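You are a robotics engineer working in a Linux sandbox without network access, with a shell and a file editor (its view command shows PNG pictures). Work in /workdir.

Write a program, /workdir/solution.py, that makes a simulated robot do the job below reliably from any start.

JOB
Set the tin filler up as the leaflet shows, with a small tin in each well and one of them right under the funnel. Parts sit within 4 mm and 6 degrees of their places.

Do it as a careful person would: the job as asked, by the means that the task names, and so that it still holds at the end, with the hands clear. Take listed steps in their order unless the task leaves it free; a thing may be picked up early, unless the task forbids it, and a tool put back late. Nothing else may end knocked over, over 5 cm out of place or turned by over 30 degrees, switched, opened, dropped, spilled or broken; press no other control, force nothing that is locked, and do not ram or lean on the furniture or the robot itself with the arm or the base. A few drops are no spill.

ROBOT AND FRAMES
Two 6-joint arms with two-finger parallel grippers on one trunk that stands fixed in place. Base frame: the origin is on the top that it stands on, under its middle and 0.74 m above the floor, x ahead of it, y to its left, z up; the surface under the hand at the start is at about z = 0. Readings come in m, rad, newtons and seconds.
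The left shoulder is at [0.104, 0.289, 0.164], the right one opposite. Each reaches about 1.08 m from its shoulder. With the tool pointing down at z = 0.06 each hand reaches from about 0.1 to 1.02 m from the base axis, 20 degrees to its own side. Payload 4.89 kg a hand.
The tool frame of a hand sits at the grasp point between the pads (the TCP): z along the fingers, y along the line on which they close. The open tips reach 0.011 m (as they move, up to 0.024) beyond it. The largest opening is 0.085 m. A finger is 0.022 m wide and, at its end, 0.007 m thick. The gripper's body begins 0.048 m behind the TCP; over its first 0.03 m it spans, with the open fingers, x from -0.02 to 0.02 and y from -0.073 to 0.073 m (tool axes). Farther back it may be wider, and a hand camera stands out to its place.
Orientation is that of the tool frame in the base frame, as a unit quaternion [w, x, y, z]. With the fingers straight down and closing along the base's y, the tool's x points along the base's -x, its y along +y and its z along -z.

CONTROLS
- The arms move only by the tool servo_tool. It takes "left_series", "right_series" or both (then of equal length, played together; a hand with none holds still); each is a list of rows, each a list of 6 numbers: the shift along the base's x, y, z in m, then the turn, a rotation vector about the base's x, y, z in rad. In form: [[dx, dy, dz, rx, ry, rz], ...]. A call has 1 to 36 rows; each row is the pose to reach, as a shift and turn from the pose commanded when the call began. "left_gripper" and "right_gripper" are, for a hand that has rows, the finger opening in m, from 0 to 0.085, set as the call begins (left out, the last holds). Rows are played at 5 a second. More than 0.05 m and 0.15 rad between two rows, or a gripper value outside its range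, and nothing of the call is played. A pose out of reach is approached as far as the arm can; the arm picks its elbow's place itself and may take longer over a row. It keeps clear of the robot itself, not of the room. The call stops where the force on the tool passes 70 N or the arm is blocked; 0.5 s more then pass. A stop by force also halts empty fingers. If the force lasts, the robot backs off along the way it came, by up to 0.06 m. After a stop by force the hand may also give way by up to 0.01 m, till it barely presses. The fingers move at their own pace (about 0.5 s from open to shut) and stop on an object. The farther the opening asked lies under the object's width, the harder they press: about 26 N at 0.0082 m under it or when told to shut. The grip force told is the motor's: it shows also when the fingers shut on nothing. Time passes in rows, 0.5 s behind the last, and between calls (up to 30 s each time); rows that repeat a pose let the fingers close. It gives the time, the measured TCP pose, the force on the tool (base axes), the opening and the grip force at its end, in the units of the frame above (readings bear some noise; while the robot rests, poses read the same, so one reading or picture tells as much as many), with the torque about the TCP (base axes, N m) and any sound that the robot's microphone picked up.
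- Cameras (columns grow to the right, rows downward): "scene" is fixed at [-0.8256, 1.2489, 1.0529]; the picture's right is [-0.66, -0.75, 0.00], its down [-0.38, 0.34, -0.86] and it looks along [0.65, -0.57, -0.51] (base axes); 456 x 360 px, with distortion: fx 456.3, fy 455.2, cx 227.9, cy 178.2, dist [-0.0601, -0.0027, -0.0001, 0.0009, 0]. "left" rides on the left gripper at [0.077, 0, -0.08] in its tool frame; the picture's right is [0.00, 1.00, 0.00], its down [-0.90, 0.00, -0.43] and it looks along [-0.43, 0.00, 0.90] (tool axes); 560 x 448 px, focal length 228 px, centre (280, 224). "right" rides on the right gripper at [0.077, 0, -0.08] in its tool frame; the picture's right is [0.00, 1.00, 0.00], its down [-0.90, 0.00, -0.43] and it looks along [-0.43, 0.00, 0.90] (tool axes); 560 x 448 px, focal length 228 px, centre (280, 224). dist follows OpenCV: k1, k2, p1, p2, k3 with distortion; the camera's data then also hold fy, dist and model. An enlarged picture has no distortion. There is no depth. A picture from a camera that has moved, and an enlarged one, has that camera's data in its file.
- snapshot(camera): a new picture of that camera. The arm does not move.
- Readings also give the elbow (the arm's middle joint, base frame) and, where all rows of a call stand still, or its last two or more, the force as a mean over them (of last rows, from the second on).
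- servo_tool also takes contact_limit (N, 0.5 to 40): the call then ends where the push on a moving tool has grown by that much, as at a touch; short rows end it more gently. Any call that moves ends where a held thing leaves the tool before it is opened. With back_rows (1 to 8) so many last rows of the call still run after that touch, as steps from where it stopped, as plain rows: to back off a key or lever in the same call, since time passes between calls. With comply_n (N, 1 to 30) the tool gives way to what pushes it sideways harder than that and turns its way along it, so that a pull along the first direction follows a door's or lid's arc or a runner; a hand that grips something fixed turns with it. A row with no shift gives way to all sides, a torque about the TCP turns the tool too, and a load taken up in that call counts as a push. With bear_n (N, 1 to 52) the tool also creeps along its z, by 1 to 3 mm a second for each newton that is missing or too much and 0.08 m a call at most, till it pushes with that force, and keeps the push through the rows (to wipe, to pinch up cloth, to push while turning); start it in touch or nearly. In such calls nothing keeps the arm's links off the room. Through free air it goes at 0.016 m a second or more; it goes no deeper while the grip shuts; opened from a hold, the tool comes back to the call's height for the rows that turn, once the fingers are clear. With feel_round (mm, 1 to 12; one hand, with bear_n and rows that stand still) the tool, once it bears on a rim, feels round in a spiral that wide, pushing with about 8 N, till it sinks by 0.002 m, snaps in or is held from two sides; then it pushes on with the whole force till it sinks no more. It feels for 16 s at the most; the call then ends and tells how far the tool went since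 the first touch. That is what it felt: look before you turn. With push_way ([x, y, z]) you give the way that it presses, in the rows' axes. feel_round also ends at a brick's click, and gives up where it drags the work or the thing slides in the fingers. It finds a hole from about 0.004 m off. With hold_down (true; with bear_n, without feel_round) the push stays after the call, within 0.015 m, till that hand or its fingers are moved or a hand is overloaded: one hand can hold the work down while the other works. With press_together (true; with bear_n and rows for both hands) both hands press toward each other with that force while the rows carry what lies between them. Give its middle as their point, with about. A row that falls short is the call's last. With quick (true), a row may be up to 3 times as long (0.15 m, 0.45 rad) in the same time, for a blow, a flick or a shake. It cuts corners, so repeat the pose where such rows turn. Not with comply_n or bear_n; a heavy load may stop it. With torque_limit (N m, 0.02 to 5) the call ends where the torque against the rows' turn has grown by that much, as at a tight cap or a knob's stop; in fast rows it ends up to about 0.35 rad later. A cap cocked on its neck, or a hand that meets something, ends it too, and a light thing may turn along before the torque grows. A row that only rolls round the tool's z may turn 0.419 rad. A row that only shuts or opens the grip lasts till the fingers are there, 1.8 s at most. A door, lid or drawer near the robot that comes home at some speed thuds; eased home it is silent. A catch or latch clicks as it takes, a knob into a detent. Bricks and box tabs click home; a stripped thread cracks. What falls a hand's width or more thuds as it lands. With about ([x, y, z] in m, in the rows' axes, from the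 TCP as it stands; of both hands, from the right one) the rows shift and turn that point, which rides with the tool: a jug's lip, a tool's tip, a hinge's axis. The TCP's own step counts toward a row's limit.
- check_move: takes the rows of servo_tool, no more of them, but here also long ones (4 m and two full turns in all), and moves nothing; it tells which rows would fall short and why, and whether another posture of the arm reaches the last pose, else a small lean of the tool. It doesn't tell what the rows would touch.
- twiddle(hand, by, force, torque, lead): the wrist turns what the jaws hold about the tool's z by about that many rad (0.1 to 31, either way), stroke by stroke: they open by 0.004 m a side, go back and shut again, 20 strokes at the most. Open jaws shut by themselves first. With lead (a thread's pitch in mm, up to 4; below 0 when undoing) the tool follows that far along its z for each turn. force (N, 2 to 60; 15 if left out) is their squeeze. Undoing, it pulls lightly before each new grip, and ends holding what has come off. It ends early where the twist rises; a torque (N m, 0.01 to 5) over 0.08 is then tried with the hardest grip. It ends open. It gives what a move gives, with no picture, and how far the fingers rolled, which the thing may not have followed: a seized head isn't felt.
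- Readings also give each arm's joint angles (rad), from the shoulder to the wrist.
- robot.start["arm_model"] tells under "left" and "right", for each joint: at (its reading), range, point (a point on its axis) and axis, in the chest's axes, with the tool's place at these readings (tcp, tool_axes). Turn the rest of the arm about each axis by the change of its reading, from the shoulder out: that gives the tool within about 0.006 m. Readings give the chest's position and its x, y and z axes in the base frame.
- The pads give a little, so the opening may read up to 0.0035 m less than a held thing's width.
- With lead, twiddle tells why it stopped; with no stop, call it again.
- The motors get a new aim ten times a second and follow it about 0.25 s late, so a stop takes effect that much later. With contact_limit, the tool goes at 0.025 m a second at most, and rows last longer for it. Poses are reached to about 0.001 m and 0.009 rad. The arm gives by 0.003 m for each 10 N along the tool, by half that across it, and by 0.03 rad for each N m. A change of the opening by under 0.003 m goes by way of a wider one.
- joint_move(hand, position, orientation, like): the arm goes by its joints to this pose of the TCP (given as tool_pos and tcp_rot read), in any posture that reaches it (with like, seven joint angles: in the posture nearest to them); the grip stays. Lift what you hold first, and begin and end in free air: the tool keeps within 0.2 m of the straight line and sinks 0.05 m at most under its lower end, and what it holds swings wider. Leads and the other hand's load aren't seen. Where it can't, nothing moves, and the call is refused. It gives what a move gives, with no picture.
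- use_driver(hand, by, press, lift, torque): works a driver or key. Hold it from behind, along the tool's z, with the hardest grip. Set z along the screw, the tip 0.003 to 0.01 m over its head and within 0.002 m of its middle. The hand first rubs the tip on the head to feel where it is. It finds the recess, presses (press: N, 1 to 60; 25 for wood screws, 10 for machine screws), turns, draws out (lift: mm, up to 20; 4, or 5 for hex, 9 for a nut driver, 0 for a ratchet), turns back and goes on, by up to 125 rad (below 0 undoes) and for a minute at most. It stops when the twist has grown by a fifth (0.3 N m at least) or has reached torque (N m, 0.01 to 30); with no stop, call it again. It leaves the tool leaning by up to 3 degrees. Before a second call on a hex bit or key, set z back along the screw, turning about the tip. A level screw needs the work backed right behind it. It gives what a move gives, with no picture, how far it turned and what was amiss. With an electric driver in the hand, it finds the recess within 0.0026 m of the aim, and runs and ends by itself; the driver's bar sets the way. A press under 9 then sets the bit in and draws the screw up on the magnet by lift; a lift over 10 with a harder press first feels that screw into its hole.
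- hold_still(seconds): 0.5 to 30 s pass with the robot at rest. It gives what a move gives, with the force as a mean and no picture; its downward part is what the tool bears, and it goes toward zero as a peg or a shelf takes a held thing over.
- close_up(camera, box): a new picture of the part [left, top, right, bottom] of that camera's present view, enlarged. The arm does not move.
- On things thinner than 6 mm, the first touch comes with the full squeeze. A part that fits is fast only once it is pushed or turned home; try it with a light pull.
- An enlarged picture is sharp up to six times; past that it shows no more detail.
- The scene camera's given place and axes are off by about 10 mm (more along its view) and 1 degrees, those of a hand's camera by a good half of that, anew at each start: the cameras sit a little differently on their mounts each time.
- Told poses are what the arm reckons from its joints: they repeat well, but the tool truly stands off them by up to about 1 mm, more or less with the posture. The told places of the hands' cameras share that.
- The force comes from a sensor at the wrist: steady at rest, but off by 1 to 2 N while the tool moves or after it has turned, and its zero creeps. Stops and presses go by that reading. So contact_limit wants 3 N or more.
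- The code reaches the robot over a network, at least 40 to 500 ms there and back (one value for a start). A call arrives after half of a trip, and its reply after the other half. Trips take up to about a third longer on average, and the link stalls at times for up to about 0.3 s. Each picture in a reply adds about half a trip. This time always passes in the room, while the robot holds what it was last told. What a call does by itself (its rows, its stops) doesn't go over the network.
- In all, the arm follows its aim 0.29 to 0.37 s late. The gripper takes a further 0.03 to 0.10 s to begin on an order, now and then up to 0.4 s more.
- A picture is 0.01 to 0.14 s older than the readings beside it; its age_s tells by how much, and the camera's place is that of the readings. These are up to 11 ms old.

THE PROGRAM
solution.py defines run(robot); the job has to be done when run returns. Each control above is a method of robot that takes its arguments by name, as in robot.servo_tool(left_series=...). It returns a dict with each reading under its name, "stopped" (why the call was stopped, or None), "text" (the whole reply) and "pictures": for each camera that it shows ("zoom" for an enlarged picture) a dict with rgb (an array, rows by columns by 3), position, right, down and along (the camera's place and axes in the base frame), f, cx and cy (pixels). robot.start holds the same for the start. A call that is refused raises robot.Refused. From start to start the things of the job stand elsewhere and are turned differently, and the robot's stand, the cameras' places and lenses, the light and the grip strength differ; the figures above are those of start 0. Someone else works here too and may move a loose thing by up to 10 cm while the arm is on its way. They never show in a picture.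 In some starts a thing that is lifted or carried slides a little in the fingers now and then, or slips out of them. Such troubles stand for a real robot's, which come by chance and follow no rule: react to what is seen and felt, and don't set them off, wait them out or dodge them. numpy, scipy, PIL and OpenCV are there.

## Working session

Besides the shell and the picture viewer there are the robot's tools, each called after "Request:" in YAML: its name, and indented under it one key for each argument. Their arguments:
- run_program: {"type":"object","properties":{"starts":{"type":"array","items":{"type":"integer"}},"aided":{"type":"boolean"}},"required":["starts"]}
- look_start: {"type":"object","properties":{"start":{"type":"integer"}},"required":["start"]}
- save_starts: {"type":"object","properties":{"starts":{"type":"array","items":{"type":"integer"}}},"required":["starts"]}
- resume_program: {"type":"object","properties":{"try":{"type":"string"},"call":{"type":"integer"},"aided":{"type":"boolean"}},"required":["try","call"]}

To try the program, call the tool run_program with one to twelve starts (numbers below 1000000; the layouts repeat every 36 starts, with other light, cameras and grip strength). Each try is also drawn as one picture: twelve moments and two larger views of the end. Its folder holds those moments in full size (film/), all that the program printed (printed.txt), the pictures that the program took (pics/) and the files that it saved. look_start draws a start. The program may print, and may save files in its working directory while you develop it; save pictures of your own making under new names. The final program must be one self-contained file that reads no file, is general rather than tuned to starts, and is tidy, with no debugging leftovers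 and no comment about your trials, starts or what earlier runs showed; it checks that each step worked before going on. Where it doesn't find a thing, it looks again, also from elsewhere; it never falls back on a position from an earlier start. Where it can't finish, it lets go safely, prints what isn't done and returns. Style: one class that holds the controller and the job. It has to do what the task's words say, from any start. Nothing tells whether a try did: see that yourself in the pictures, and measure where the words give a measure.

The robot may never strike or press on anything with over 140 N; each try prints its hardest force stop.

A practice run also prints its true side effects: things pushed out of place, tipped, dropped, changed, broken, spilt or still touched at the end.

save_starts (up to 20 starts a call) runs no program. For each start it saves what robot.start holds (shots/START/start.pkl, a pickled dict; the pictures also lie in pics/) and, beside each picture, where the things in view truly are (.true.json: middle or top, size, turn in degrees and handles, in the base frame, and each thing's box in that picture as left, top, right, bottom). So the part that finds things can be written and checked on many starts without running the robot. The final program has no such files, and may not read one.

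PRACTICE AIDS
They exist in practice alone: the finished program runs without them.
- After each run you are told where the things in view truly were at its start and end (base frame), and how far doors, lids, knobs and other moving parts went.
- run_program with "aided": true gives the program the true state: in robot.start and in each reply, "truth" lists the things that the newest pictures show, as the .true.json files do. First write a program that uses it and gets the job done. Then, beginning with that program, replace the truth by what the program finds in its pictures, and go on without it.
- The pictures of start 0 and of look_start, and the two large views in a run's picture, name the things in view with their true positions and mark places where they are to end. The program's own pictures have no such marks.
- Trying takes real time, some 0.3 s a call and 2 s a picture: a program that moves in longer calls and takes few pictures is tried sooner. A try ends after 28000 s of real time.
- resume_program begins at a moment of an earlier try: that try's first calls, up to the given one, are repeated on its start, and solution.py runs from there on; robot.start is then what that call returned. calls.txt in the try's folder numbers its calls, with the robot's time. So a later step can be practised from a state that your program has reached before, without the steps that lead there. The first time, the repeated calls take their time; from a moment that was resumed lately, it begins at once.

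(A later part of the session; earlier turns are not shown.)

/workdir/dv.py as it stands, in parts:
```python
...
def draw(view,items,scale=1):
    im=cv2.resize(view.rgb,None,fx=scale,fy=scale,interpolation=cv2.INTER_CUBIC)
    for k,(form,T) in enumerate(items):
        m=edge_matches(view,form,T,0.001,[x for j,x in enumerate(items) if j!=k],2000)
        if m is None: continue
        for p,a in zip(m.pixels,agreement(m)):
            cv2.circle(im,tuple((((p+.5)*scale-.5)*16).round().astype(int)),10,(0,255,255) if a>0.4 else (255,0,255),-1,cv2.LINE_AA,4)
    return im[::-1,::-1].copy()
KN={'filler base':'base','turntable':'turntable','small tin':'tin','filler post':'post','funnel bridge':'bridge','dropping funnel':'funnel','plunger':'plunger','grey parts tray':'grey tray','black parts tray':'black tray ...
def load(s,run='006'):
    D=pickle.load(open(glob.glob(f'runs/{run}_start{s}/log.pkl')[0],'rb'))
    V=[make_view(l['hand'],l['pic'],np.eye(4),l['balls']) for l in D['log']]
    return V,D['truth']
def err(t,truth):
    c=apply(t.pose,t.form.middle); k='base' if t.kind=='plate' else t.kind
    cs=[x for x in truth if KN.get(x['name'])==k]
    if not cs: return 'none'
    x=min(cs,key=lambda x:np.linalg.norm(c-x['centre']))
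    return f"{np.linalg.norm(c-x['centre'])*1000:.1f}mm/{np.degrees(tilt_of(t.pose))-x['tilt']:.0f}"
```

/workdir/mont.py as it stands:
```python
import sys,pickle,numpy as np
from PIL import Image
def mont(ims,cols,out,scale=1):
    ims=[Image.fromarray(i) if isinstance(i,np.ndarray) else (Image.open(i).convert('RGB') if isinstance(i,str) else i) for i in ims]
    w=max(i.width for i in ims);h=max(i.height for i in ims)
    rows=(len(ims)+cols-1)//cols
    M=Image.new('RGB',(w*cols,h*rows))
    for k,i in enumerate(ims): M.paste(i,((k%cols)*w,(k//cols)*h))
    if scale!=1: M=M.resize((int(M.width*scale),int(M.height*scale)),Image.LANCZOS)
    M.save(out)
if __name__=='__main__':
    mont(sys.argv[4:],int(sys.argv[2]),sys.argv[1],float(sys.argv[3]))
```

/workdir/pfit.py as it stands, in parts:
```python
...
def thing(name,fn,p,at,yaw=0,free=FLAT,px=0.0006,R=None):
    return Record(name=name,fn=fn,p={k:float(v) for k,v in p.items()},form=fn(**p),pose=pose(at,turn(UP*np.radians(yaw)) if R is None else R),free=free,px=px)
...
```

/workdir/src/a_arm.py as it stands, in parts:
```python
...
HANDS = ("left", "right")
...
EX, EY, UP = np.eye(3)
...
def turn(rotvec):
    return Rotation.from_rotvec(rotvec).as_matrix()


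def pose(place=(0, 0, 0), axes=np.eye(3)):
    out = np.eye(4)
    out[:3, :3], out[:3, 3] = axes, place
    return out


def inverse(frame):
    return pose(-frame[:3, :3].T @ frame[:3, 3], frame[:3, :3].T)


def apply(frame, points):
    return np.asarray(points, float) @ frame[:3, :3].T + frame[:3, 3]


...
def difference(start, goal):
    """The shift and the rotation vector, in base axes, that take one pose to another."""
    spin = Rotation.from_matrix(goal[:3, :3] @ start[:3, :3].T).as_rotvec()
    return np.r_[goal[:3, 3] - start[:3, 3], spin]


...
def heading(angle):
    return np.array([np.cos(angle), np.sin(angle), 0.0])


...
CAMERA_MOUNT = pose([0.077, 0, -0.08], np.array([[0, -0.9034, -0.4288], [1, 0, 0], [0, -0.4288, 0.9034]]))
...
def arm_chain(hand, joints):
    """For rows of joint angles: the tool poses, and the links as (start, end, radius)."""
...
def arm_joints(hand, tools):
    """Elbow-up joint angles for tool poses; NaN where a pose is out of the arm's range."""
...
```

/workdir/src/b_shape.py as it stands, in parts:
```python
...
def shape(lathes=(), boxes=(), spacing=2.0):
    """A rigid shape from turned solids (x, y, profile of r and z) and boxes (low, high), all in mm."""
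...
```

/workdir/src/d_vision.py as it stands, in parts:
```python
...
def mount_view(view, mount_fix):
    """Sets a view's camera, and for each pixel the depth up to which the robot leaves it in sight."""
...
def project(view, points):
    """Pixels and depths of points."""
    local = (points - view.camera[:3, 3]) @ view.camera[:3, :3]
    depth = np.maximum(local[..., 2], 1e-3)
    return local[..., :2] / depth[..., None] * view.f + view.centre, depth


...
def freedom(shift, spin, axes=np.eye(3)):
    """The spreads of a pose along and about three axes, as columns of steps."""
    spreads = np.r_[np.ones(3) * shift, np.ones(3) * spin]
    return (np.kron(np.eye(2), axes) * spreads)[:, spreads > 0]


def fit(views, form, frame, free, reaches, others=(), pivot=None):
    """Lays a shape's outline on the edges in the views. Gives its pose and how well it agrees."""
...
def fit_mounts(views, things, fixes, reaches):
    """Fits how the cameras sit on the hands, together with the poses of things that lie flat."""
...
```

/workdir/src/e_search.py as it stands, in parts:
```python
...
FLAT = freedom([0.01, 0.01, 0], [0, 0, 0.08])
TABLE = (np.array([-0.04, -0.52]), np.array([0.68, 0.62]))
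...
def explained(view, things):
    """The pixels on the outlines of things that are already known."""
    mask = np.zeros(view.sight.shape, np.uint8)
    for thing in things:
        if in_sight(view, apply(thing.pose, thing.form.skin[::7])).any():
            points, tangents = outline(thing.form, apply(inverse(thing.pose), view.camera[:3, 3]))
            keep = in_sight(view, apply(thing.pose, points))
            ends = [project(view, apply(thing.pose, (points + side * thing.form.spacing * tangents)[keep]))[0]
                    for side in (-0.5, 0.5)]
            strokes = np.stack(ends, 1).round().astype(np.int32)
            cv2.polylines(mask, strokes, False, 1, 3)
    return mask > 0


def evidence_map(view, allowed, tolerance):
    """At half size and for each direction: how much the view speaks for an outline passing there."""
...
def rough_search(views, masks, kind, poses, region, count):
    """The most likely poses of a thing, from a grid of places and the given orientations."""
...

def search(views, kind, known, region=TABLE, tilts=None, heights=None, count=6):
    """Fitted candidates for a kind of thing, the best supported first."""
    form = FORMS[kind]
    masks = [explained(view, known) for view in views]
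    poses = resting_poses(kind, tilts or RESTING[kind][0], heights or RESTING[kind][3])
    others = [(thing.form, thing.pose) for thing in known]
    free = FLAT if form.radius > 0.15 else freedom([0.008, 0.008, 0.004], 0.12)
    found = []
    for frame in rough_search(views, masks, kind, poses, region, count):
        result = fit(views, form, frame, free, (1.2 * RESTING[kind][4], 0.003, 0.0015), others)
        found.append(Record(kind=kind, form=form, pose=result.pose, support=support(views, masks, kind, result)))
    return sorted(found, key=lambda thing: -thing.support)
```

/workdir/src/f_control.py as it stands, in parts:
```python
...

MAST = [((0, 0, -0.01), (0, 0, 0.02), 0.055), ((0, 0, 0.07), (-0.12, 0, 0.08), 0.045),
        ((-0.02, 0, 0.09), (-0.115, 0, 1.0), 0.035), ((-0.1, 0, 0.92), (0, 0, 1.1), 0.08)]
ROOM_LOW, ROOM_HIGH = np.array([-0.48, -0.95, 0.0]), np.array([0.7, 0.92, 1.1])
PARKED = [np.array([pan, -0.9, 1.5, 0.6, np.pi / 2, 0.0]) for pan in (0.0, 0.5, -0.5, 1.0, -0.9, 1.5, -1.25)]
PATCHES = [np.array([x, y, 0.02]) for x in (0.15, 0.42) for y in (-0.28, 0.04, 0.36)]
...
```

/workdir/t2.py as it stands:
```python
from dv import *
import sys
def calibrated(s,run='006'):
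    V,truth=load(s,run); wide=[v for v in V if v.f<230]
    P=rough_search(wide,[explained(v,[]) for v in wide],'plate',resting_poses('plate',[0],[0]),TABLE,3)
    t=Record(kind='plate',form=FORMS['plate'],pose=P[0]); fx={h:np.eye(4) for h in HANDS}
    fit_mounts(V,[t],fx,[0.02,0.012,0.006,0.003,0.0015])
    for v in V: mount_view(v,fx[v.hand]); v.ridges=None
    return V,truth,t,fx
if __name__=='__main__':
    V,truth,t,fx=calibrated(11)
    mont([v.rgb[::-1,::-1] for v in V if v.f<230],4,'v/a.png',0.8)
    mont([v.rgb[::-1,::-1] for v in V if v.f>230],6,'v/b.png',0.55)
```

View /workdir/v/a.png

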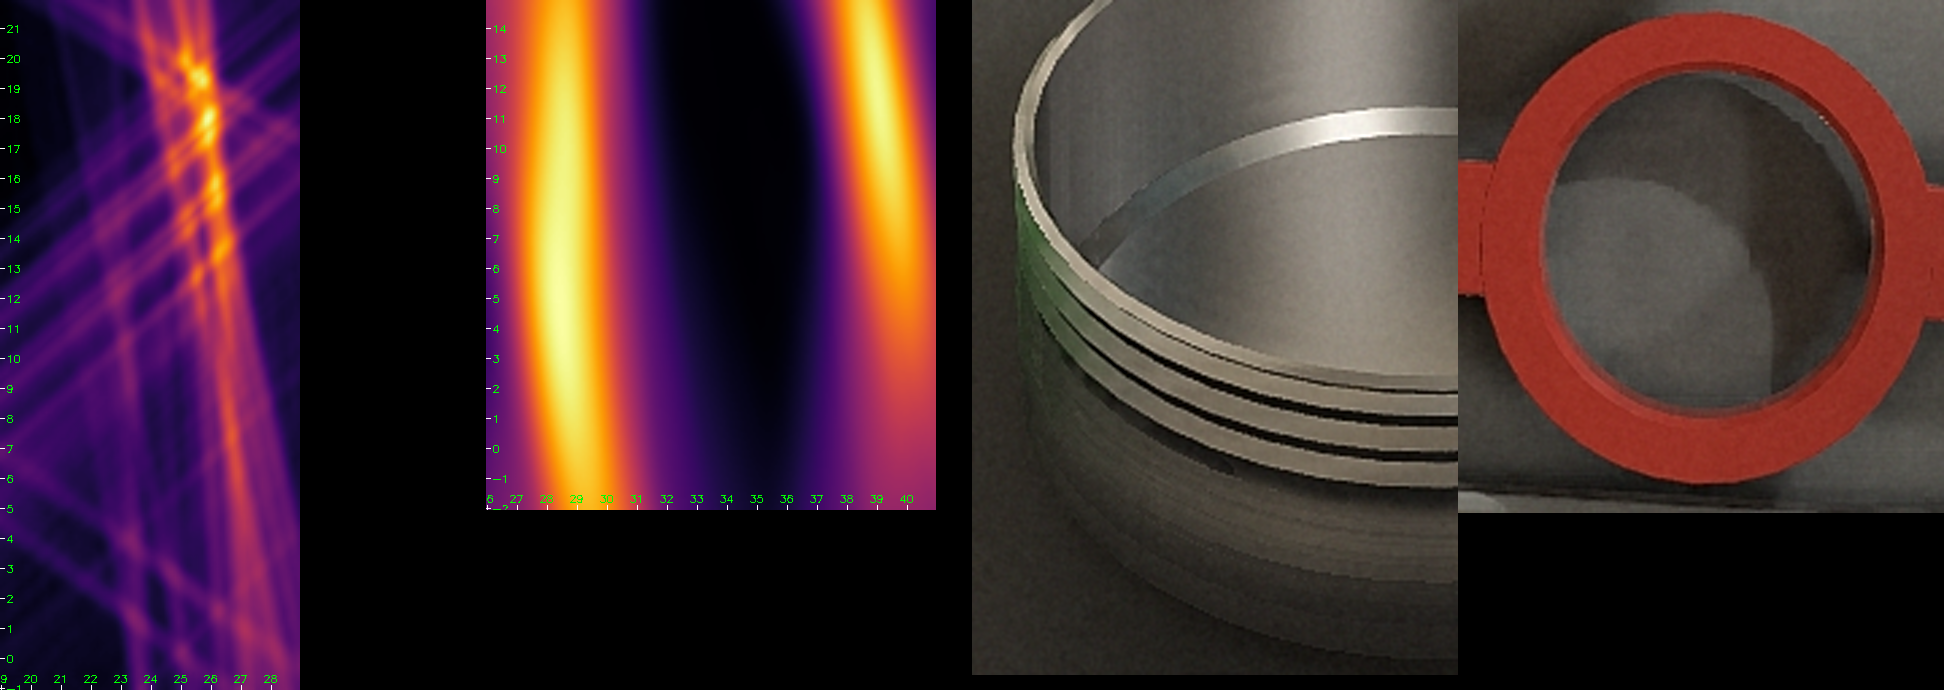

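```bash
cd /workdir && cat > src/c_parts.py <<'E'


# ---------------------------------------------------------------- the kit (shapes in mm)

SOCKET = [(13.3, 12), (13.3, 36), (10.3, 36), (8.3, 33.2), (8.3, 12)]
WELL = [(31, 4), (31, 12), (28.9, 12), (27, 10), (27, 4)]
EYELET = [(5.7, 0), (14.3, 0), (14.3, 12), (7.6, 12), (5.7, 9.6), (5.7, 0)]
WELLS = [50 * heading(angle) for angle in np.radians([90, 210, 330])]
TRAY = [((-116, -146, 0), (116, 146, 5)), ((-120, -150, 0), (120, -146, 11)), ((-120, 146, 0), (120, 150, 11)),
        ((-120, -150, 0), (-116, 150, 11)), ((116, -150, 0), (120, 150, 11))]
TRAY_TUBES = [(x, y, [(outer, 5), (outer, top), (inner, top), (inner, 5)]) for x, y, outer, inner, top in
              [(50, 90, 33, 28, 65), (50, -15, 30.2, 25.5, 89.5), (75, -110, 13, 9.8, 27), (15, -110, 13, 9.8, 27)]]
FORMS = {
    "base": shape([(-105, 50, SOCKET), (105, 50, SOCKET), (0, 0, [(5, 12), (5, 29.5), (3, 33), (0, 33)])],
                  [((-130, -92, 0), (130, 128, 12))]),
    "plate": shape(boxes=[((-130, -110, 0), (130, 110, 12))], spacing=3),
    "turntable": shape([(0, 0, [(0, 0), (85, 0), (85, 4), (12, 4), (12, 44), (10, 46), (0, 46)])]
                       + [(x, y, WELL) for x, y, _ in WELLS], spacing=3),
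    "tin": shape([(0, 0, [(0, 0), (25.2, 0), (25.9, 13.8), (25.6, 20), (24.3, 20), (24.3, 3), (23.3, 1.6), (0, 1.6)])]),
    "post": shape([(0, 0, [(0, 0), (6, 0), (8, 3), (8, 84), (5, 84), (5, 97.7), (3, 101), (0, 101)])], spacing=1),
    "bridge": shape([(0, 0, [(28.5, 0), (38.9, 0), (38.9, 12), (30.6, 12), (28.5, 9.5), (28.5, 0)]),
                     (105, 0, EYELET), (-105, 0, EYELET)],
                    [((37.3, -11, 0), (96, 11, 12)), ((-96, -11, 0), (-37.3, 11, 12))]),
    "funnel": shape([(0, 0, [(0, 0), (5, 0), (5, 18), (28, 58), (33, 58), (33, 62), (28, 62), (28, 105),
                             (26.3, 105), (25, 58), (0, 15)])]),
    "plunger": shape([(0, 0, [(0, 0), (1, 0), (3, 4), (3, 75), (22.4, 75), (24.5, 79), (24.5, 83), (28.8, 83),
                              (28.8, 86.2), (26.7, 88), (3, 88), (3, 96.5), (11, 96.5), (11.8, 98), (11.8, 112),
                              (8.5, 115), (0, 115)])], spacing=1.5),
    "grey tray": shape(TRAY_TUBES, TRAY + [((-100, y - 4, 5), (-40, y + 4, 17)) for y in (-65, 65)], spacing=4),
    "black tray": shape(boxes=TRAY, spacing=4),
    "leaflet": shape(boxes=[((0, -210, -2), (297, 210, 0))], spacing=4),
}
LEAFLET_SLOPE = turn(-EY * np.radians(62.5))
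# Where the grey tray keeps parts upright (m).
HOLDERS = {"post": [(0.075, -0.11, 0.005), (0.015, -0.11, 0.005)], "funnel": [(0.05, 0.09, 0.007)],
           "plunger": [(0.05, -0.015, 0.007)]}
E
python3 - <<'E'
s=open('/workdir/src/e_search.py').read()
s=s.replace('''            cv2.polylines(mask, strokes, False, 1, 3)
''','''            cv2.polylines(mask, strokes, False, 1, 3)
            if thing.kind == "leaflet":
                pixels, depth = project(view, apply(thing.pose, thing.form.points))
                cv2.fillConvexPoly(mask, cv2.convexHull(pixels[depth > 0.02].astype(np.int32)), 1)
''')
s=s.replace('def search(views, kind, known, region=TABLE, tilts=None, heights=None, count=6):','def search(views, kind, known, region=TABLE, guesses=(), tilts=None, heights=None, count=6):')
s=s.replace('for frame in rough_search(views, masks, kind, poses, region, count):','for frame in [*guesses, *rough_search(views, masks, kind, poses, region, count)]:')
open('/workdir/src/e_search.py','w').write(s)
s=open('/workdir/dv.py').read()
s=s.replace("def load(s,","""MAST = [((0, 0, -0.01), (0, 0, 0.02), 0.055), ((0, 0, 0.07), (-0.12, 0, 0.08), 0.045),
        ((-0.02, 0, 0.09), (-0.115, 0, 1.0), 0.035), ((-0.1, 0, 0.92), (0, 0, 1.1), 0.08)]
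MB=np.array([[*p,r] for a,b,r in MAST for p in np.linspace(a,b,int(np.linalg.norm(np.subtract(a,b))/r)+2)])
def load(s,""").replace("np.eye(4),l['balls'])","np.eye(4),np.r_[l['balls'],MB])")
open('/workdir/dv.py','w').write(s)
E
cat > t3.py <<'E'
from t2 import *
for s in map(int,sys.argv[1:]):
    V,truth,t,fx=calibrated(s); wide=[v for v in V if v.f<230]; close=[v for v in V if v.f>230]
    t0=time.time()
    R=[fit(close,FORMS['base'],t.pose@pose(axes=turn(UP*a))@pose([0,-0.018,0]),FLAT,(0.002,)) for a in (0,np.pi)]
    b=Record(kind='base',form=FORMS['base'],pose=max(R,key=lambda r:r.score).pose)
    print('start',s,'base',[round(float(r.score),2) for r in R],err(b,truth))
    known=[b]
    for kind,vs,n in [('leaflet',wide,1),('grey tray',wide,1),('black tray',wide,1),('turntable',wide,1),('bridge',wide,1),('tin',close,3),('funnel',close,1),('post',close,2),('plunger',close,1)]:
        t0=time.time()
        if kind=='bridge':
            fit_mounts(V,[known[0],known[2],known[4]],fx,[0.003,0.002,0.0015])
            for v in V: mount_view(v,fx[v.hand]); v.ridges=None
        F=search(vs,kind,known,count=n+4,guesses=[known[2].pose@pose(p) for p in HOLDERS.get(kind,[])])
        G=[]
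        for f in F:
            if all(np.linalg.norm(apply(f.pose,f.form.middle)-apply(g.pose,g.form.middle))>0.008 for g in G): G.append(f)
        print('  ',kind,' '.join(f"{f.support:.2f}:{err(f,truth)}" for f in G[:n+1]),end=' |')
        known+=G[:n]
    print()
    pickle.dump((fx,[(k.kind,k.pose) for k in known]),open(f'v/known{s}.pkl','wb'))
E
(python3 t3.py 0 2 7 8 10 11 > v/o1.txt &  OMP_NUM_THREADS=1 python3 t3.py 12 15 20 21 24 26 > v/o2.txt; wait); cat v/o1.txt v/o2.txt | sed 's/mm//g'
```

```text
start 0 base [0.62, 0.5] 0.9/0
   leaflet 0.59:27.5/63 0.38:73.3/63 |   grey tray 0.25:0.7/0 0.15:603.9/0 |   black tray 0.24:3.1/0 0.14:41.8/0 |   turntable 0.32:2.2/0 0.12:49.4/3 |   bridge 0.25:3.0/0 0.00:406.3/8 |   tin 0.34:1.1/1 0.34:2.1/2 0.29:2.5/0 0.17:191.9/7 |   funnel 0.35:2.2/-0 0.11:60.1/-16 |   post 0.31:1.9/3 0.24:1.2/1 0.20:834.9/4 |   plunger 0.33:2.3/0 0.11:709.3/-2 |
start 2 base [0.5, 0.36] 1.7/0
   leaflet 0.26:25.0/63 0.22:660.1/63 |   grey tray 0.26:1.2/0 0.12:594.0/0 |   black tray 0.20:3.1/0 0.12:40.9/0 |   turntable 0.19:2.8/2 0.09:53.2/5 |   bridge 0.23:2.1/-0 0.14:16.4/2 |   tin 0.37:3.3/1 0.35:2.1/3 0.33:3.8/1 0.15:545.8/4 |   funnel 0.34:1.4/0 0.20:792.7/65 |   post 0.28:2.1/1 0.25:2.8/1 0.21:257.5/1 |   plunger 0.30:2.4/0 0.16:759.2/36 |
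start 7 base [0.44, 0.56] 0.2/0
   leaflet 0.53:26.5/63 0.34:46.8/63 |   grey tray 0.23:0.5/0 0.16:584.9/0 |   black tray 0.26:5.2/0 0.15:73.8/0 |   turntable 0.30:2.1/1 0.13:50.8/2 |   bridge 0.25:0.7/1 0.00:787.4/8 |   tin 0.34:1.1/2 0.29:2.3/0 0.29:1.5/2 0.17:114.1/1 |   funnel 0.33:2.0/0 0.21:266.3/99 |   post 0.27:1.5/0 0.25:2.4/1 0.23:699.1/9 |   plunger 0.26:2.4/0 0.13:709.8/117 |
start 8 base [0.59, 0.43] 0.4/0
   leaflet 0.47:26.7/63 0.28:73.2/62 |   grey tray 0.27:0.5/0 0.15:596.6/0 |   black tray 0.24:3.8/0 0.17:78.5/0 |   turntable 0.30:2.5/1 0.13:48.8/4 |   bridge 0.26:0.8/1 0.00:364.7/8 |   tin 0.36:0.3/2 0.32:2.9/3 0.22:1.4/7 0.15:182.5/12 |   funnel 0.34:0.9/0 0.16:793.3/55 |   post 0.26:0.7/2 0.26:0.9/0 0.19:267.9/4 |   plunger 0.32:2.0/0 0.12:517.7/35 |
start 10 base [0.58, 0.41] 0.5/0
   leaflet 0.51:26.0/63 0.34:28.2/63 |   grey tray 0.29:0.6/0 0.16:568.9/0 |   black tray 0.27:3.3/0 0.19:79.4/0 |   turntable 0.33:0.7/1 0.13:49.4/3 |   bridge 0.33:1.5/1 0.00:1052.1/4 |   tin 0.37:1.4/1 0.36:0.7/2 0.33:2.0/2 0.20:142.1/2 |   funnel 0.35:1.9/0 0.12:704.9/-5 |   post 0.25:3.3/1 0.24:3.1/1 0.22:649.0/1 |   plunger 0.35:1.7/1 0.14:50.6/-7 |
start 11 base [0.54, 0.38] 0.8/0
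   leaflet 0.48:26.6/63 0.33:73.2/63 |   grey tray 0.23:0.3/0 0.15:591.7/0 |   black tray 0.27:1.9/0 0.17:83.8/0 |   turntable 0.29:2.0/1 0.12:50.5/1 |   bridge 0.23:0.6/0 0.02:201.5/5 |   tin 0.31:2.0/2 0.30:2.1/2 0.28:1.7/3 0.14:213.8/9 |   funnel 0.33:2.1/-0 0.13:784.5/25 |   post 0.28:0.9/3 0.21:687.4/1 0.21:1.7/0 |   plunger 0.30:1.6/0 0.09:747.4/35 |
start 12 base [0.63, 0.51] 0.8/0
   leaflet 0.53:25.8/63 0.36:30.3/63 |   grey tray 0.27:0.7/0 0.14:589.4/0 |   black tray 0.26:3.0/0 0.16:43.5/0 |   turntable 0.32:2.1/1 0.13:49.9/2 |   bridge 0.27:2.2/2 0.00:356.8/8 |   tin 0.40:2.0/1 0.34:0.9/3 0.32:1.8/2 0.15:122.9/10 |   funnel 0.41:1.1/0 0.12:262.9/3 |   post 0.30:0.8/1 0.26:1.6/1 0.22:817.5/4 |   plunger 0.27:2.2/0 0.09:825.1/119 |
start 15 base [0.46, 0.6] 0.6/0
   leaflet 0.45:26.7/63 0.32:28.6/63 |   grey tray 0.28:1.4/0 0.12:564.3/0 |   black tray 0.20:3.8/0 0.14:27.7/0 |   turntable 0.27:3.1/1 0.13:49.6/5 |   bridge 0.27:1.8/2 0.00:1003.2/8 |   tin 0.36:1.3/3 0.33:3.3/0 0.28:3.3/2 0.18:129.7/5 |   funnel 0.30:1.1/0 0.18:47.2/34 |   post 0.30:1.6/1 0.25:0.8/1 0.22:807.1/4 |   plunger 0.25:2.3/1 0.11:220.1/116 |
start 20 base [0.59, 0.46] 0.6/0
   leaflet 0.56:25.4/63 0.41:73.4/63 |   grey tray 0.25:0.4/0 0.14:579.0/0 |   black tray 0.23:2.2/0 0.15:45.3/0 |   turntable 0.29:2.5/1 0.13:49.0/2 |   bridge 0.25:1.7/0 0.00:401.1/0 |   tin 0.34:2.7/2 0.32:0.5/2 0.29:0.7/6 0.19:216.7/7 |   funnel 0.39:1.4/0 0.16:140.7/65 |   post 0.23:2.0/1 0.23:1.4/1 0.22:680.4/2 |   plunger 0.28:1.5/-0 0.11:739.9/53 |
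start 21 base [0.64, 0.46] 0.9/0
   leaflet 0.48:27.3/62 0.32:30.5/63 |   grey tray 0.28:0.9/0 0.15:600.7/0 |   black tray 0.26:3.6/0 0.15:44.1/0 |   turntable 0.28:3.3/1 0.13:50.2/4 |   bridge 0.25:1.1/2 0.00:1038.9/0 |   tin 0.34:2.2/2 0.31:3.7/4 0.29:1.5/1 0.14:430.6/8 |   funnel 0.33:2.3/0 0.20:346.4/92 |   post 0.29:1.7/1 0.24:1.3/0 0.23:827.6/4 |   plunger 0.29:1.2/1 0.13:47.0/-31 |
start 24 base [0.48, 0.6] 0.5/0
   leaflet 0.56:26.4/63 0.35:73.2/62 |   grey tray 0.29:1.2/0 0.15:606.1/0 |   black tray 0.26:4.1/0 0.13:42.5/0 |   turntable 0.34:2.1/1 0.15:48.7/2 |   bridge 0.28:1.1/-2 0.00:965.0/3 |   tin 0.36:1.2/1 0.35:3.0/2 0.32:1.6/3 0.14:677.8/8 |   funnel 0.36:1.4/-0 0.14:59.0/29 |   post 0.22:1.8/0 0.21:1.6/1 0.21:227.4/3 |   plunger 0.23:3.6/1 0.10:491.4/28 |
start 26 base [0.43, 0.59] 0.6/0
   leaflet 0.51:26.0/63 0.38:26.9/63 |   grey tray 0.30:1.0/0 0.17:598.4/0 |   black tray 0.28:4.2/0 0.16:81.2/0 |   turntable 0.32:2.1/1 0.14:49.3/2 |   bridge 0.34:0.7/0 |   tin 0.39:1.1/2 0.37:1.3/1 0.37:1.3/2 0.18:126.3/4 |   funnel 0.45:1.9/0 0.10:653.8/107 |   post 0.27:1.5/2 0.27:2.1/0 0.19:224.7/3 |   plunger 0.37:1.9/1 0.10:360.6/45 |
```

```bash
cd /workdir && cat >> dv.py <<'E'
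def evec(t,truth):
    c=apply(t.pose,t.form.middle); cs=[x for x in truth if KN.get(x['name'])==t.kind]
    x=min(cs,key=lambda x:np.linalg.norm(c-x['centre'])); return ((c-x['centre'])*1000).round(1)
def solved(s):
    V,truth=load(s); fx,K=pickle.load(open(f'v/known{s}.pkl','rb'))
    for v in V: mount_view(v,fx[v.hand])
    return V,truth,fx,[Record(kind=k,form=FORMS[k],pose=p) for k,p in K]
E
cat > t4.py <<'E'
from dv import *
import sys
for s in map(int,sys.argv[1:]):
    V,truth,fx,K=solved(s)
    print(s,*[difference(np.eye(4),fx[h]).round(4)*1000 for h in HANDS])
    for t in K:
        if t.kind in('leaflet','post','funnel','plunger'): continue
        o=[(k.form,k.pose) for k in K if k is not t]; out=[]
        for h in HANDS:
            r=fit([v for v in V if v.hand==h and v.f>230],t.form,t.pose,freedom(0.005,0.03),(0.003,0.0015),o)
            out.append(evec(Record(kind=t.kind,form=t.form,pose=r.pose),truth))
        print('   ',t.kind,evec(t,truth),*out)
E
python3 t4.py 2 21; python3 - <<'E'
import os; os.chdir('/workdir')
from dv import *
V,truth,fx,K=solved(2); c=[v for v in V if v.f>230]
mont([draw(c[i],[(k.form,k.pose) for k in K]) for i in (0,4,8,12,13,17)],3,'v/a.png')
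E
```

```text
2 [-3.2 -0.5 -7.   0.6 -5.8  5.4] [ -1.8  -0.5   1.6 -10.1   6.8   2.3]
    base [ 1.3  1.2 -0. ] [ 1.3  1.2 -0.1] [1.1 1.8 0.2]
    grey tray [ 0.9  1.3 -0.3] [ 0.9  1.4 -0.3] [ 1.4  1.2 -1.1]
    black tray [-1.2  2.8 -0.5] [-2.3  0.6 -2. ] [-1.5  1.4  2.3]
    turntable [ 1.1  1.2 -1.2] [ 1.2  1.  -1.6] [ 0.3  2.1 -0.7]
    bridge [1.3 1.5 0.6] [1.1 1.7 0.2] [ 1.4  2.  -0.9]
    tin [ 1.1  1.  -3. ] [ 1.1  1.  -3.5] [ 0.7  1.3 -1.5]
    tin [1.1 1.8 0.1] [ 1.2  0.9 -0.7] [ 0.9  2.1 -0.4]
    tin [ 0.8  0.7 -3.6] [ 0.7  0.6 -4. ] [ 0.4 -0.4 -2.7]
21 [ 5.4  4.7 -0.6  6.7 -8.3  1.9] [-1.1 -1.3  8.4  6.3  7.8 13.8]
    base [-0.6  0.7 -0. ] [-0.7  0.5  0.1] [-0.2  1.3 -0.6]
    grey tray [-0.3 -0.5 -0.3] [-0.3 -0.4 -0.7] [-0.1 -0.1 -0.4]
    black tray [-3.4  1.  -0.5] [-1.  -0.6 -2. ] [ 0.2  0.6 -3.1]
    turntable [-0.8  0.4 -3.1] [-1.4 -0.2 -1.2] [-0.1  0.7 -3. ]
    bridge [-0.8  0.2 -0.7] [-0.6  0.1 -1.4] [-0.8  0.2 -0.7]
    tin [-0.3  0.1 -2.2] [-1.  -0.4 -2. ] [-0.1  0.4 -2.7]
    tin [-0.7  0.3 -3.6] [-1.1  0.4  1.3] [ 0.4  0.6 -3. ]
    tin [-0.4 -0.1 -1.5] [-0.3 -0.1 -1.1] [-4.   0.  -9.1]
```

View /workdir/v/a.png

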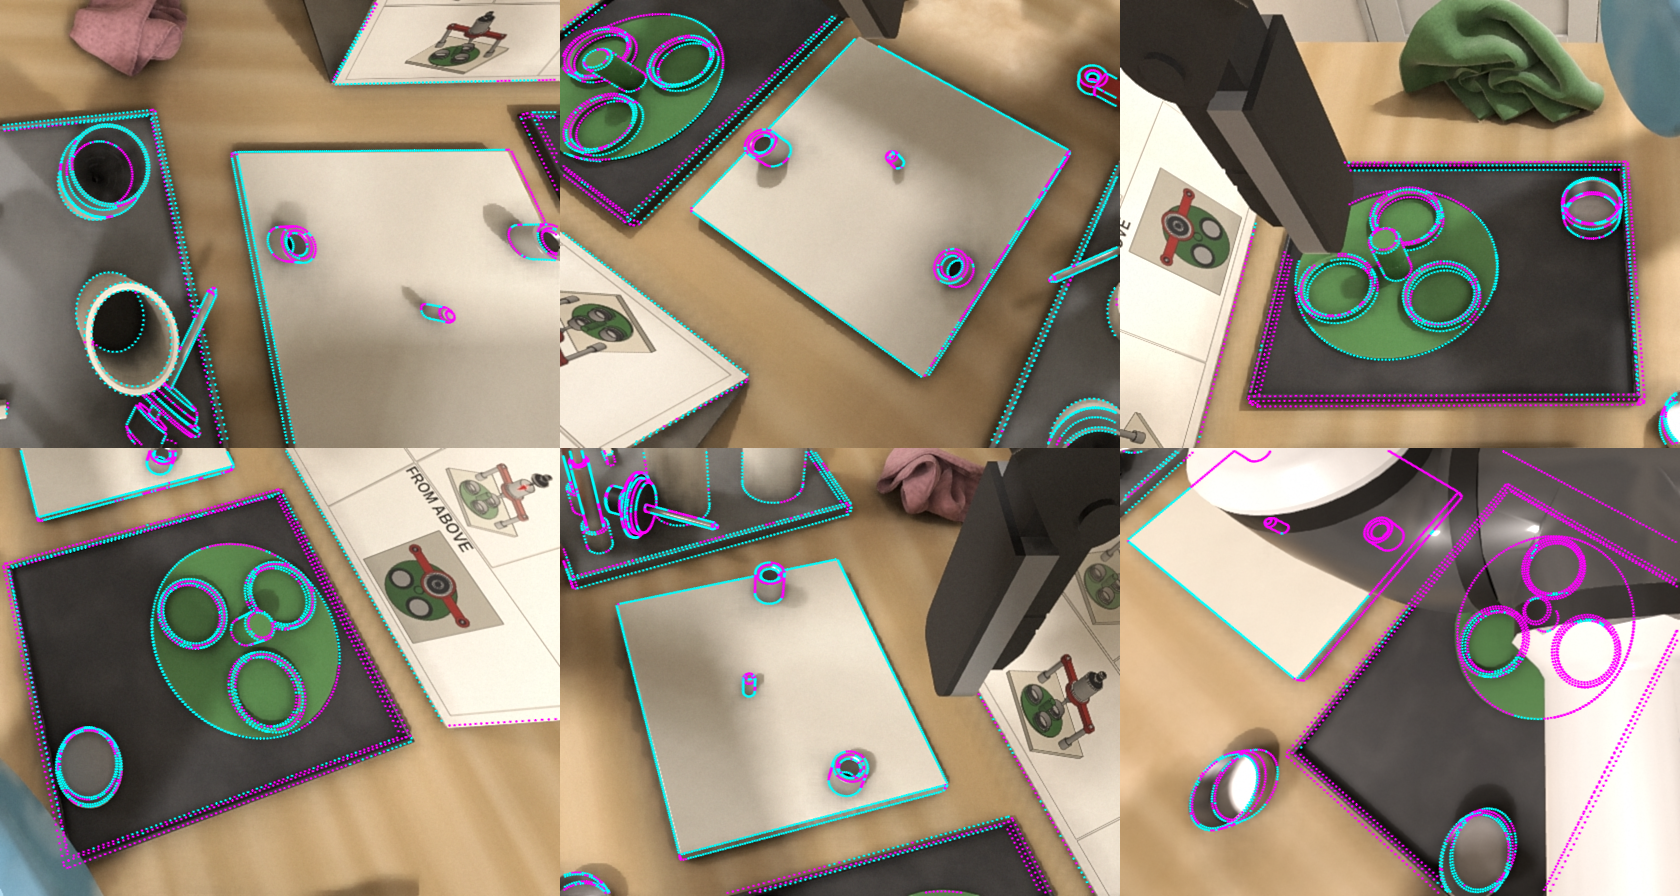

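```bash
cd /workdir && cut -c1-150 runs/006_start2/calls.txt | grep -v close_up | head -30; python3 - <<'E'
import os; os.chdir('/workdir')
from dv import *
V,truth,fx,K=solved(2); c=[v for v in V if v.f<230]
mont([np.where(v.sight[...,None]<1,v.rgb//2+np.uint8([0,0,120]),v.rgb)[::-1,::-1] for v in c],4,'v/a.png',0.7)
E
```

```text
1 4.2 s servo_tool
2 6.2 s servo_tool
3 6.6 s snapshot
6 13.3 s servo_tool
7 13.7 s snapshot
12 19.6 s servo_tool
13 19.9 s snapshot
18 28.2 s servo_tool
19 29.8 s servo_tool
20 30.1 s snapshot
25 37.7 s servo_tool
26 41.2 s servo_tool
27 41.6 s snapshot
29 44.5 s servo_tool
30 44.9 s snapshot
33 48.0 s servo_tool
34 48.4 s snapshot
38 54.9 s servo_tool
39 55.3 s snapshot
```

View /workdir/v/a.png

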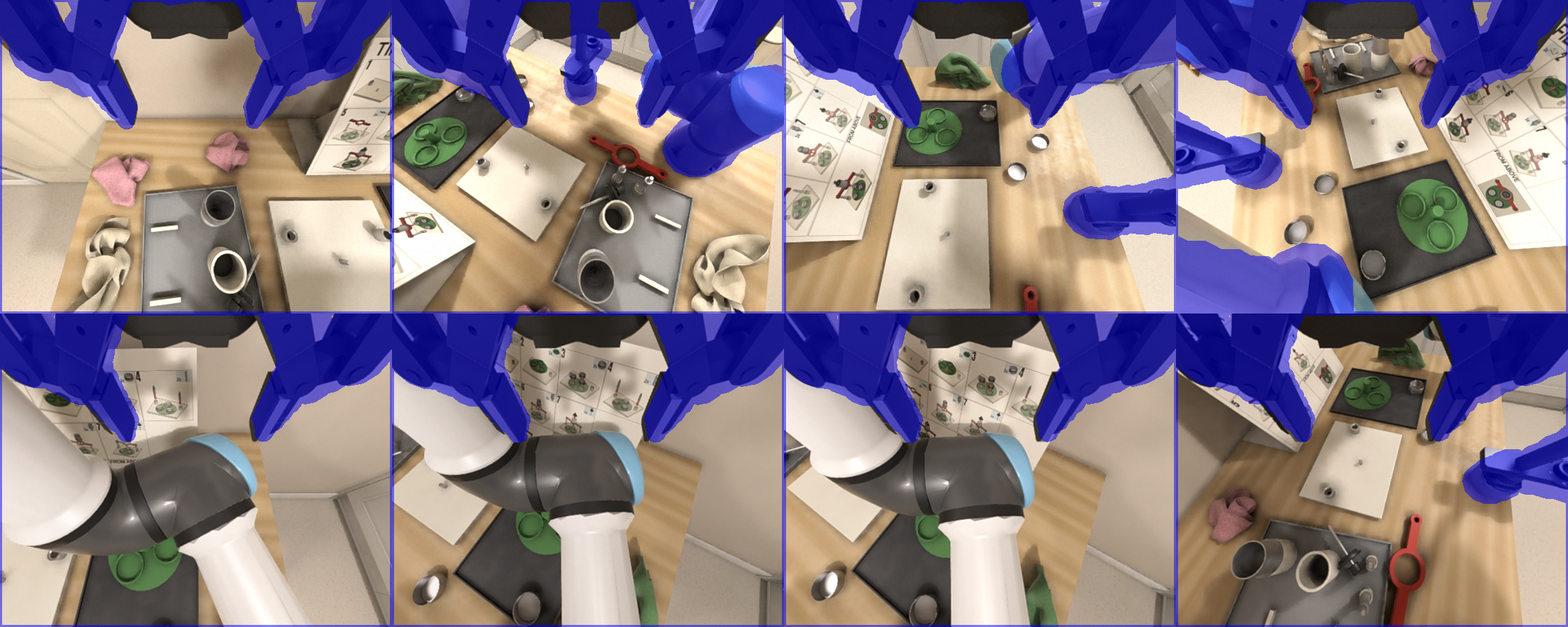

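```bash
cd /workdir && ls shots | tr '\n' ' '; python3 - <<'E'
import os; os.chdir('/workdir')
from dv import *
for s in sorted(map(int,os.listdir('shots'))):
    r=pickle.load(open(f'shots/{s}/start.pkl','rb'))
    for h in HANDS:
        T=pose(r[h+'_tool_pos'],Rotation.from_quat(np.roll(r[h+'_tcp_rot'],-1)).as_matrix())
        q=arm_joints(h,T)[0]; t=np.delete(r[h+'_joint angles'],2)
        if not np.abs(q-t).max()<0.02: print(s,h,T[:3,3],t,q, np.linalg.norm(arm_chain(h,t)[0][0][:3,3]-T[:3,3]))
print([j['range'] for j in r['arm_model']['left']['joints']] if 'joints' in r['arm_model']['left'] else r['arm_model']['left'])
P={h:np.array([pickle.load(open(f'shots/{s}/start.pkl','rb'))[h+'_tool_pos'] for s in os.listdir('shots')]) for h in HANDS}
for h in HANDS: print(h,P[h].min(0),P[h].max(0))
E
```

```text
0 1 10 11 12 13 14 15 16 17 18 19 2 20 21 22 23 24 25 26 27 28 29 3 30 31 32 33 34 35 4 5 6 7 8 9 34 left [0.2019 0.755  0.3463] [-1.548 -0.367  1.866  1.499  1.571 -1.548] [nan nan nan nan nan nan] 0.0006814938441354625
{'at': [-0.01588, 0.0555, 0.0, 1.62665, 1.68128, 1.56975, -0.01466], 'range': [[-2.96706, 2.96706], [-1.65806, 1.95477], [0.0, 0.0], [0.03491, 2.86234], [-1.15192, 4.76475], [-2.96706, 2.96706], [-3.05433, 3.05433]], 'point': [[0.06, 0.42, 0.0], [0.0622, 0.282, 0.0], [0.0622, 0.282, 0.0], [0.0837, 0.4134, 0.4244], [0.4732, 0.4196, 0.3808], [0.4752, 0.2926, 0.3808], [0.5751, 0.2941, 0.2807]], 'axis': [[0.0, 0.0, -1.0], [-0.0159, 0.9999, 0.0], [0.0, 0.0, 0.0], [-0.0159, 0.9999, 0.0], [0.0159, -0.9999, 0.0], [0.9999, 0.0159, -0.0009], [0.0009, 0.001, 1.0]], 'slides': [False, False, False, False, False, False, False], 'tcp': [0.575, 0.2939, 0.1387], 'tool_axes': [[-1.0, -0.0012, 0.0009], [-0.0012, 1.0, -0.001], [-0.0009, -0.001, -1.0]]}
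left [0.2019 0.0359 0.241 ] [0.6464 0.755  0.3469]
right [ 0.4745 -0.42    0.2433] [ 0.6777 -0.0078  0.3466]
```

```bash
cd /workdir && python3 - <<'E'
import os; os.chdir('/workdir')
from dv import *
for s in (2,0):
  V,truth=load(s); c=[v for v in V if v.f<230]
  for v in c:
    T=v.told@inverse(CAMERA_MOUNT); print(v.hand,v.told[:3,3],T[:3,2],arm_joints(v.hand,T)[0])
r=pickle.load(open(f'shots/2/start.pkl','rb')); print(r['right_joint angles'],r['right_tool_pos'],r['left_tool_pos'])
E
ls runs/006_start2 runs/006_start2/film
```

```text
left [0.4102 0.3595 0.4099] [ 0.0018  0.0045 -1.    ] [-0.1737 -0.1941  1.7885  1.5969  1.5749 -0.1724]
left [0.4005 0.2589 0.4103] [-0.0003  0.0066 -1.    ] [ 0.2293 -0.4328  1.9464  1.5118  1.5771 -2.3735]
left [0.28   0.0391 0.4097] [ 0.0016 -0.001  -1.    ] [ 0.8559 -0.0042  1.6194  1.617   1.5713 -0.7126]
left [ 0.2598 -0.2394  0.41  ] [ 0.0012 -0.0044 -1.    ] [0.9944 0.2813 1.2921 1.5777 1.5694 2.2961]
right [ 0.4095 -0.3597  0.4102] [ 0.0016  0.0038 -1.    ] [-0.1777 -0.1963  1.7891  1.5936  1.5668 -0.1766]
right [ 0.3934 -0.3607  0.4119] [ 0.0048  0.0056 -1.    ] [-0.1013 -0.2439  1.8208  1.5812  1.5648 -0.5808]
right [ 0.3929 -0.3394  0.4128] [ 0.0097 -0.0013 -1.    ] [-0.0349 -0.2349  1.8132  1.588   1.5718 -0.5719]
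right [0.2594 0.2385 0.4092] [ 0.0052  0.0087 -0.9999] [0.9942 0.277  1.3019 1.5889 1.5704 2.2933]
left [0.4098 0.3609 0.4094] [ 0.0017 -0.0008 -1.    ] [-0.1791 -0.1958  1.7908  1.5965  1.5697 -0.179 ]
left [0.3999 0.2605 0.4095] [-0.0026 -0.0013 -1.    ] [ 0.2207 -0.4378  1.9498  1.5098  1.5689 -2.3813]
left [0.2803 0.0407 0.4092] [-0.0041 -0.0011 -1.    ] [ 0.8524 -0.0068  1.6223  1.6136  1.567  -0.7211]
left [ 0.2603 -0.2395  0.4091] [-0.0026  0.0026 -1.    ] [0.994  0.2851 1.2863 1.5678 1.57   2.296 ]
right [ 0.4093 -0.3596  0.4105] [ 0.0004 -0.0053 -1.    ] [-0.1743 -0.1958  1.7883  1.5937  1.576  -0.1711]
right [ 0.3992 -0.2596  0.4109] [-0.004  -0.0062 -1.    ] [ 0.228  -0.4348  1.9443  1.5043  1.5759 -2.3716]
right [ 0.2795 -0.0405  0.4095] [ 0.0009  0.0051 -1.    ] [ 0.8545 -0.0097  1.6252  1.62    1.5681 -0.7205]
right [0.26   0.2403 0.4104] [-0.0007 -0.0056 -1.    ] [0.9961 0.2875 1.2788 1.5613 1.5733 2.2989]
[0.267, 0.115, 0.0, 1.621, 1.735, 1.571, 0.264] [0.5406, -0.1494, 0.2792] [0.5589, 0.4117, 0.275]
runs/006_start2:
calls.txt
film
film.png
log.pkl
pics
printed.txt
solution.py

runs/006_start2/film:
00_0s.png
01_6s.png
02_13s.png
03_13s.png
04_20s.png
05_28s.png
06_38s.png
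07_44s.png
08_50s.png
09_50s.png
10_55s.png
11_57s.png
```

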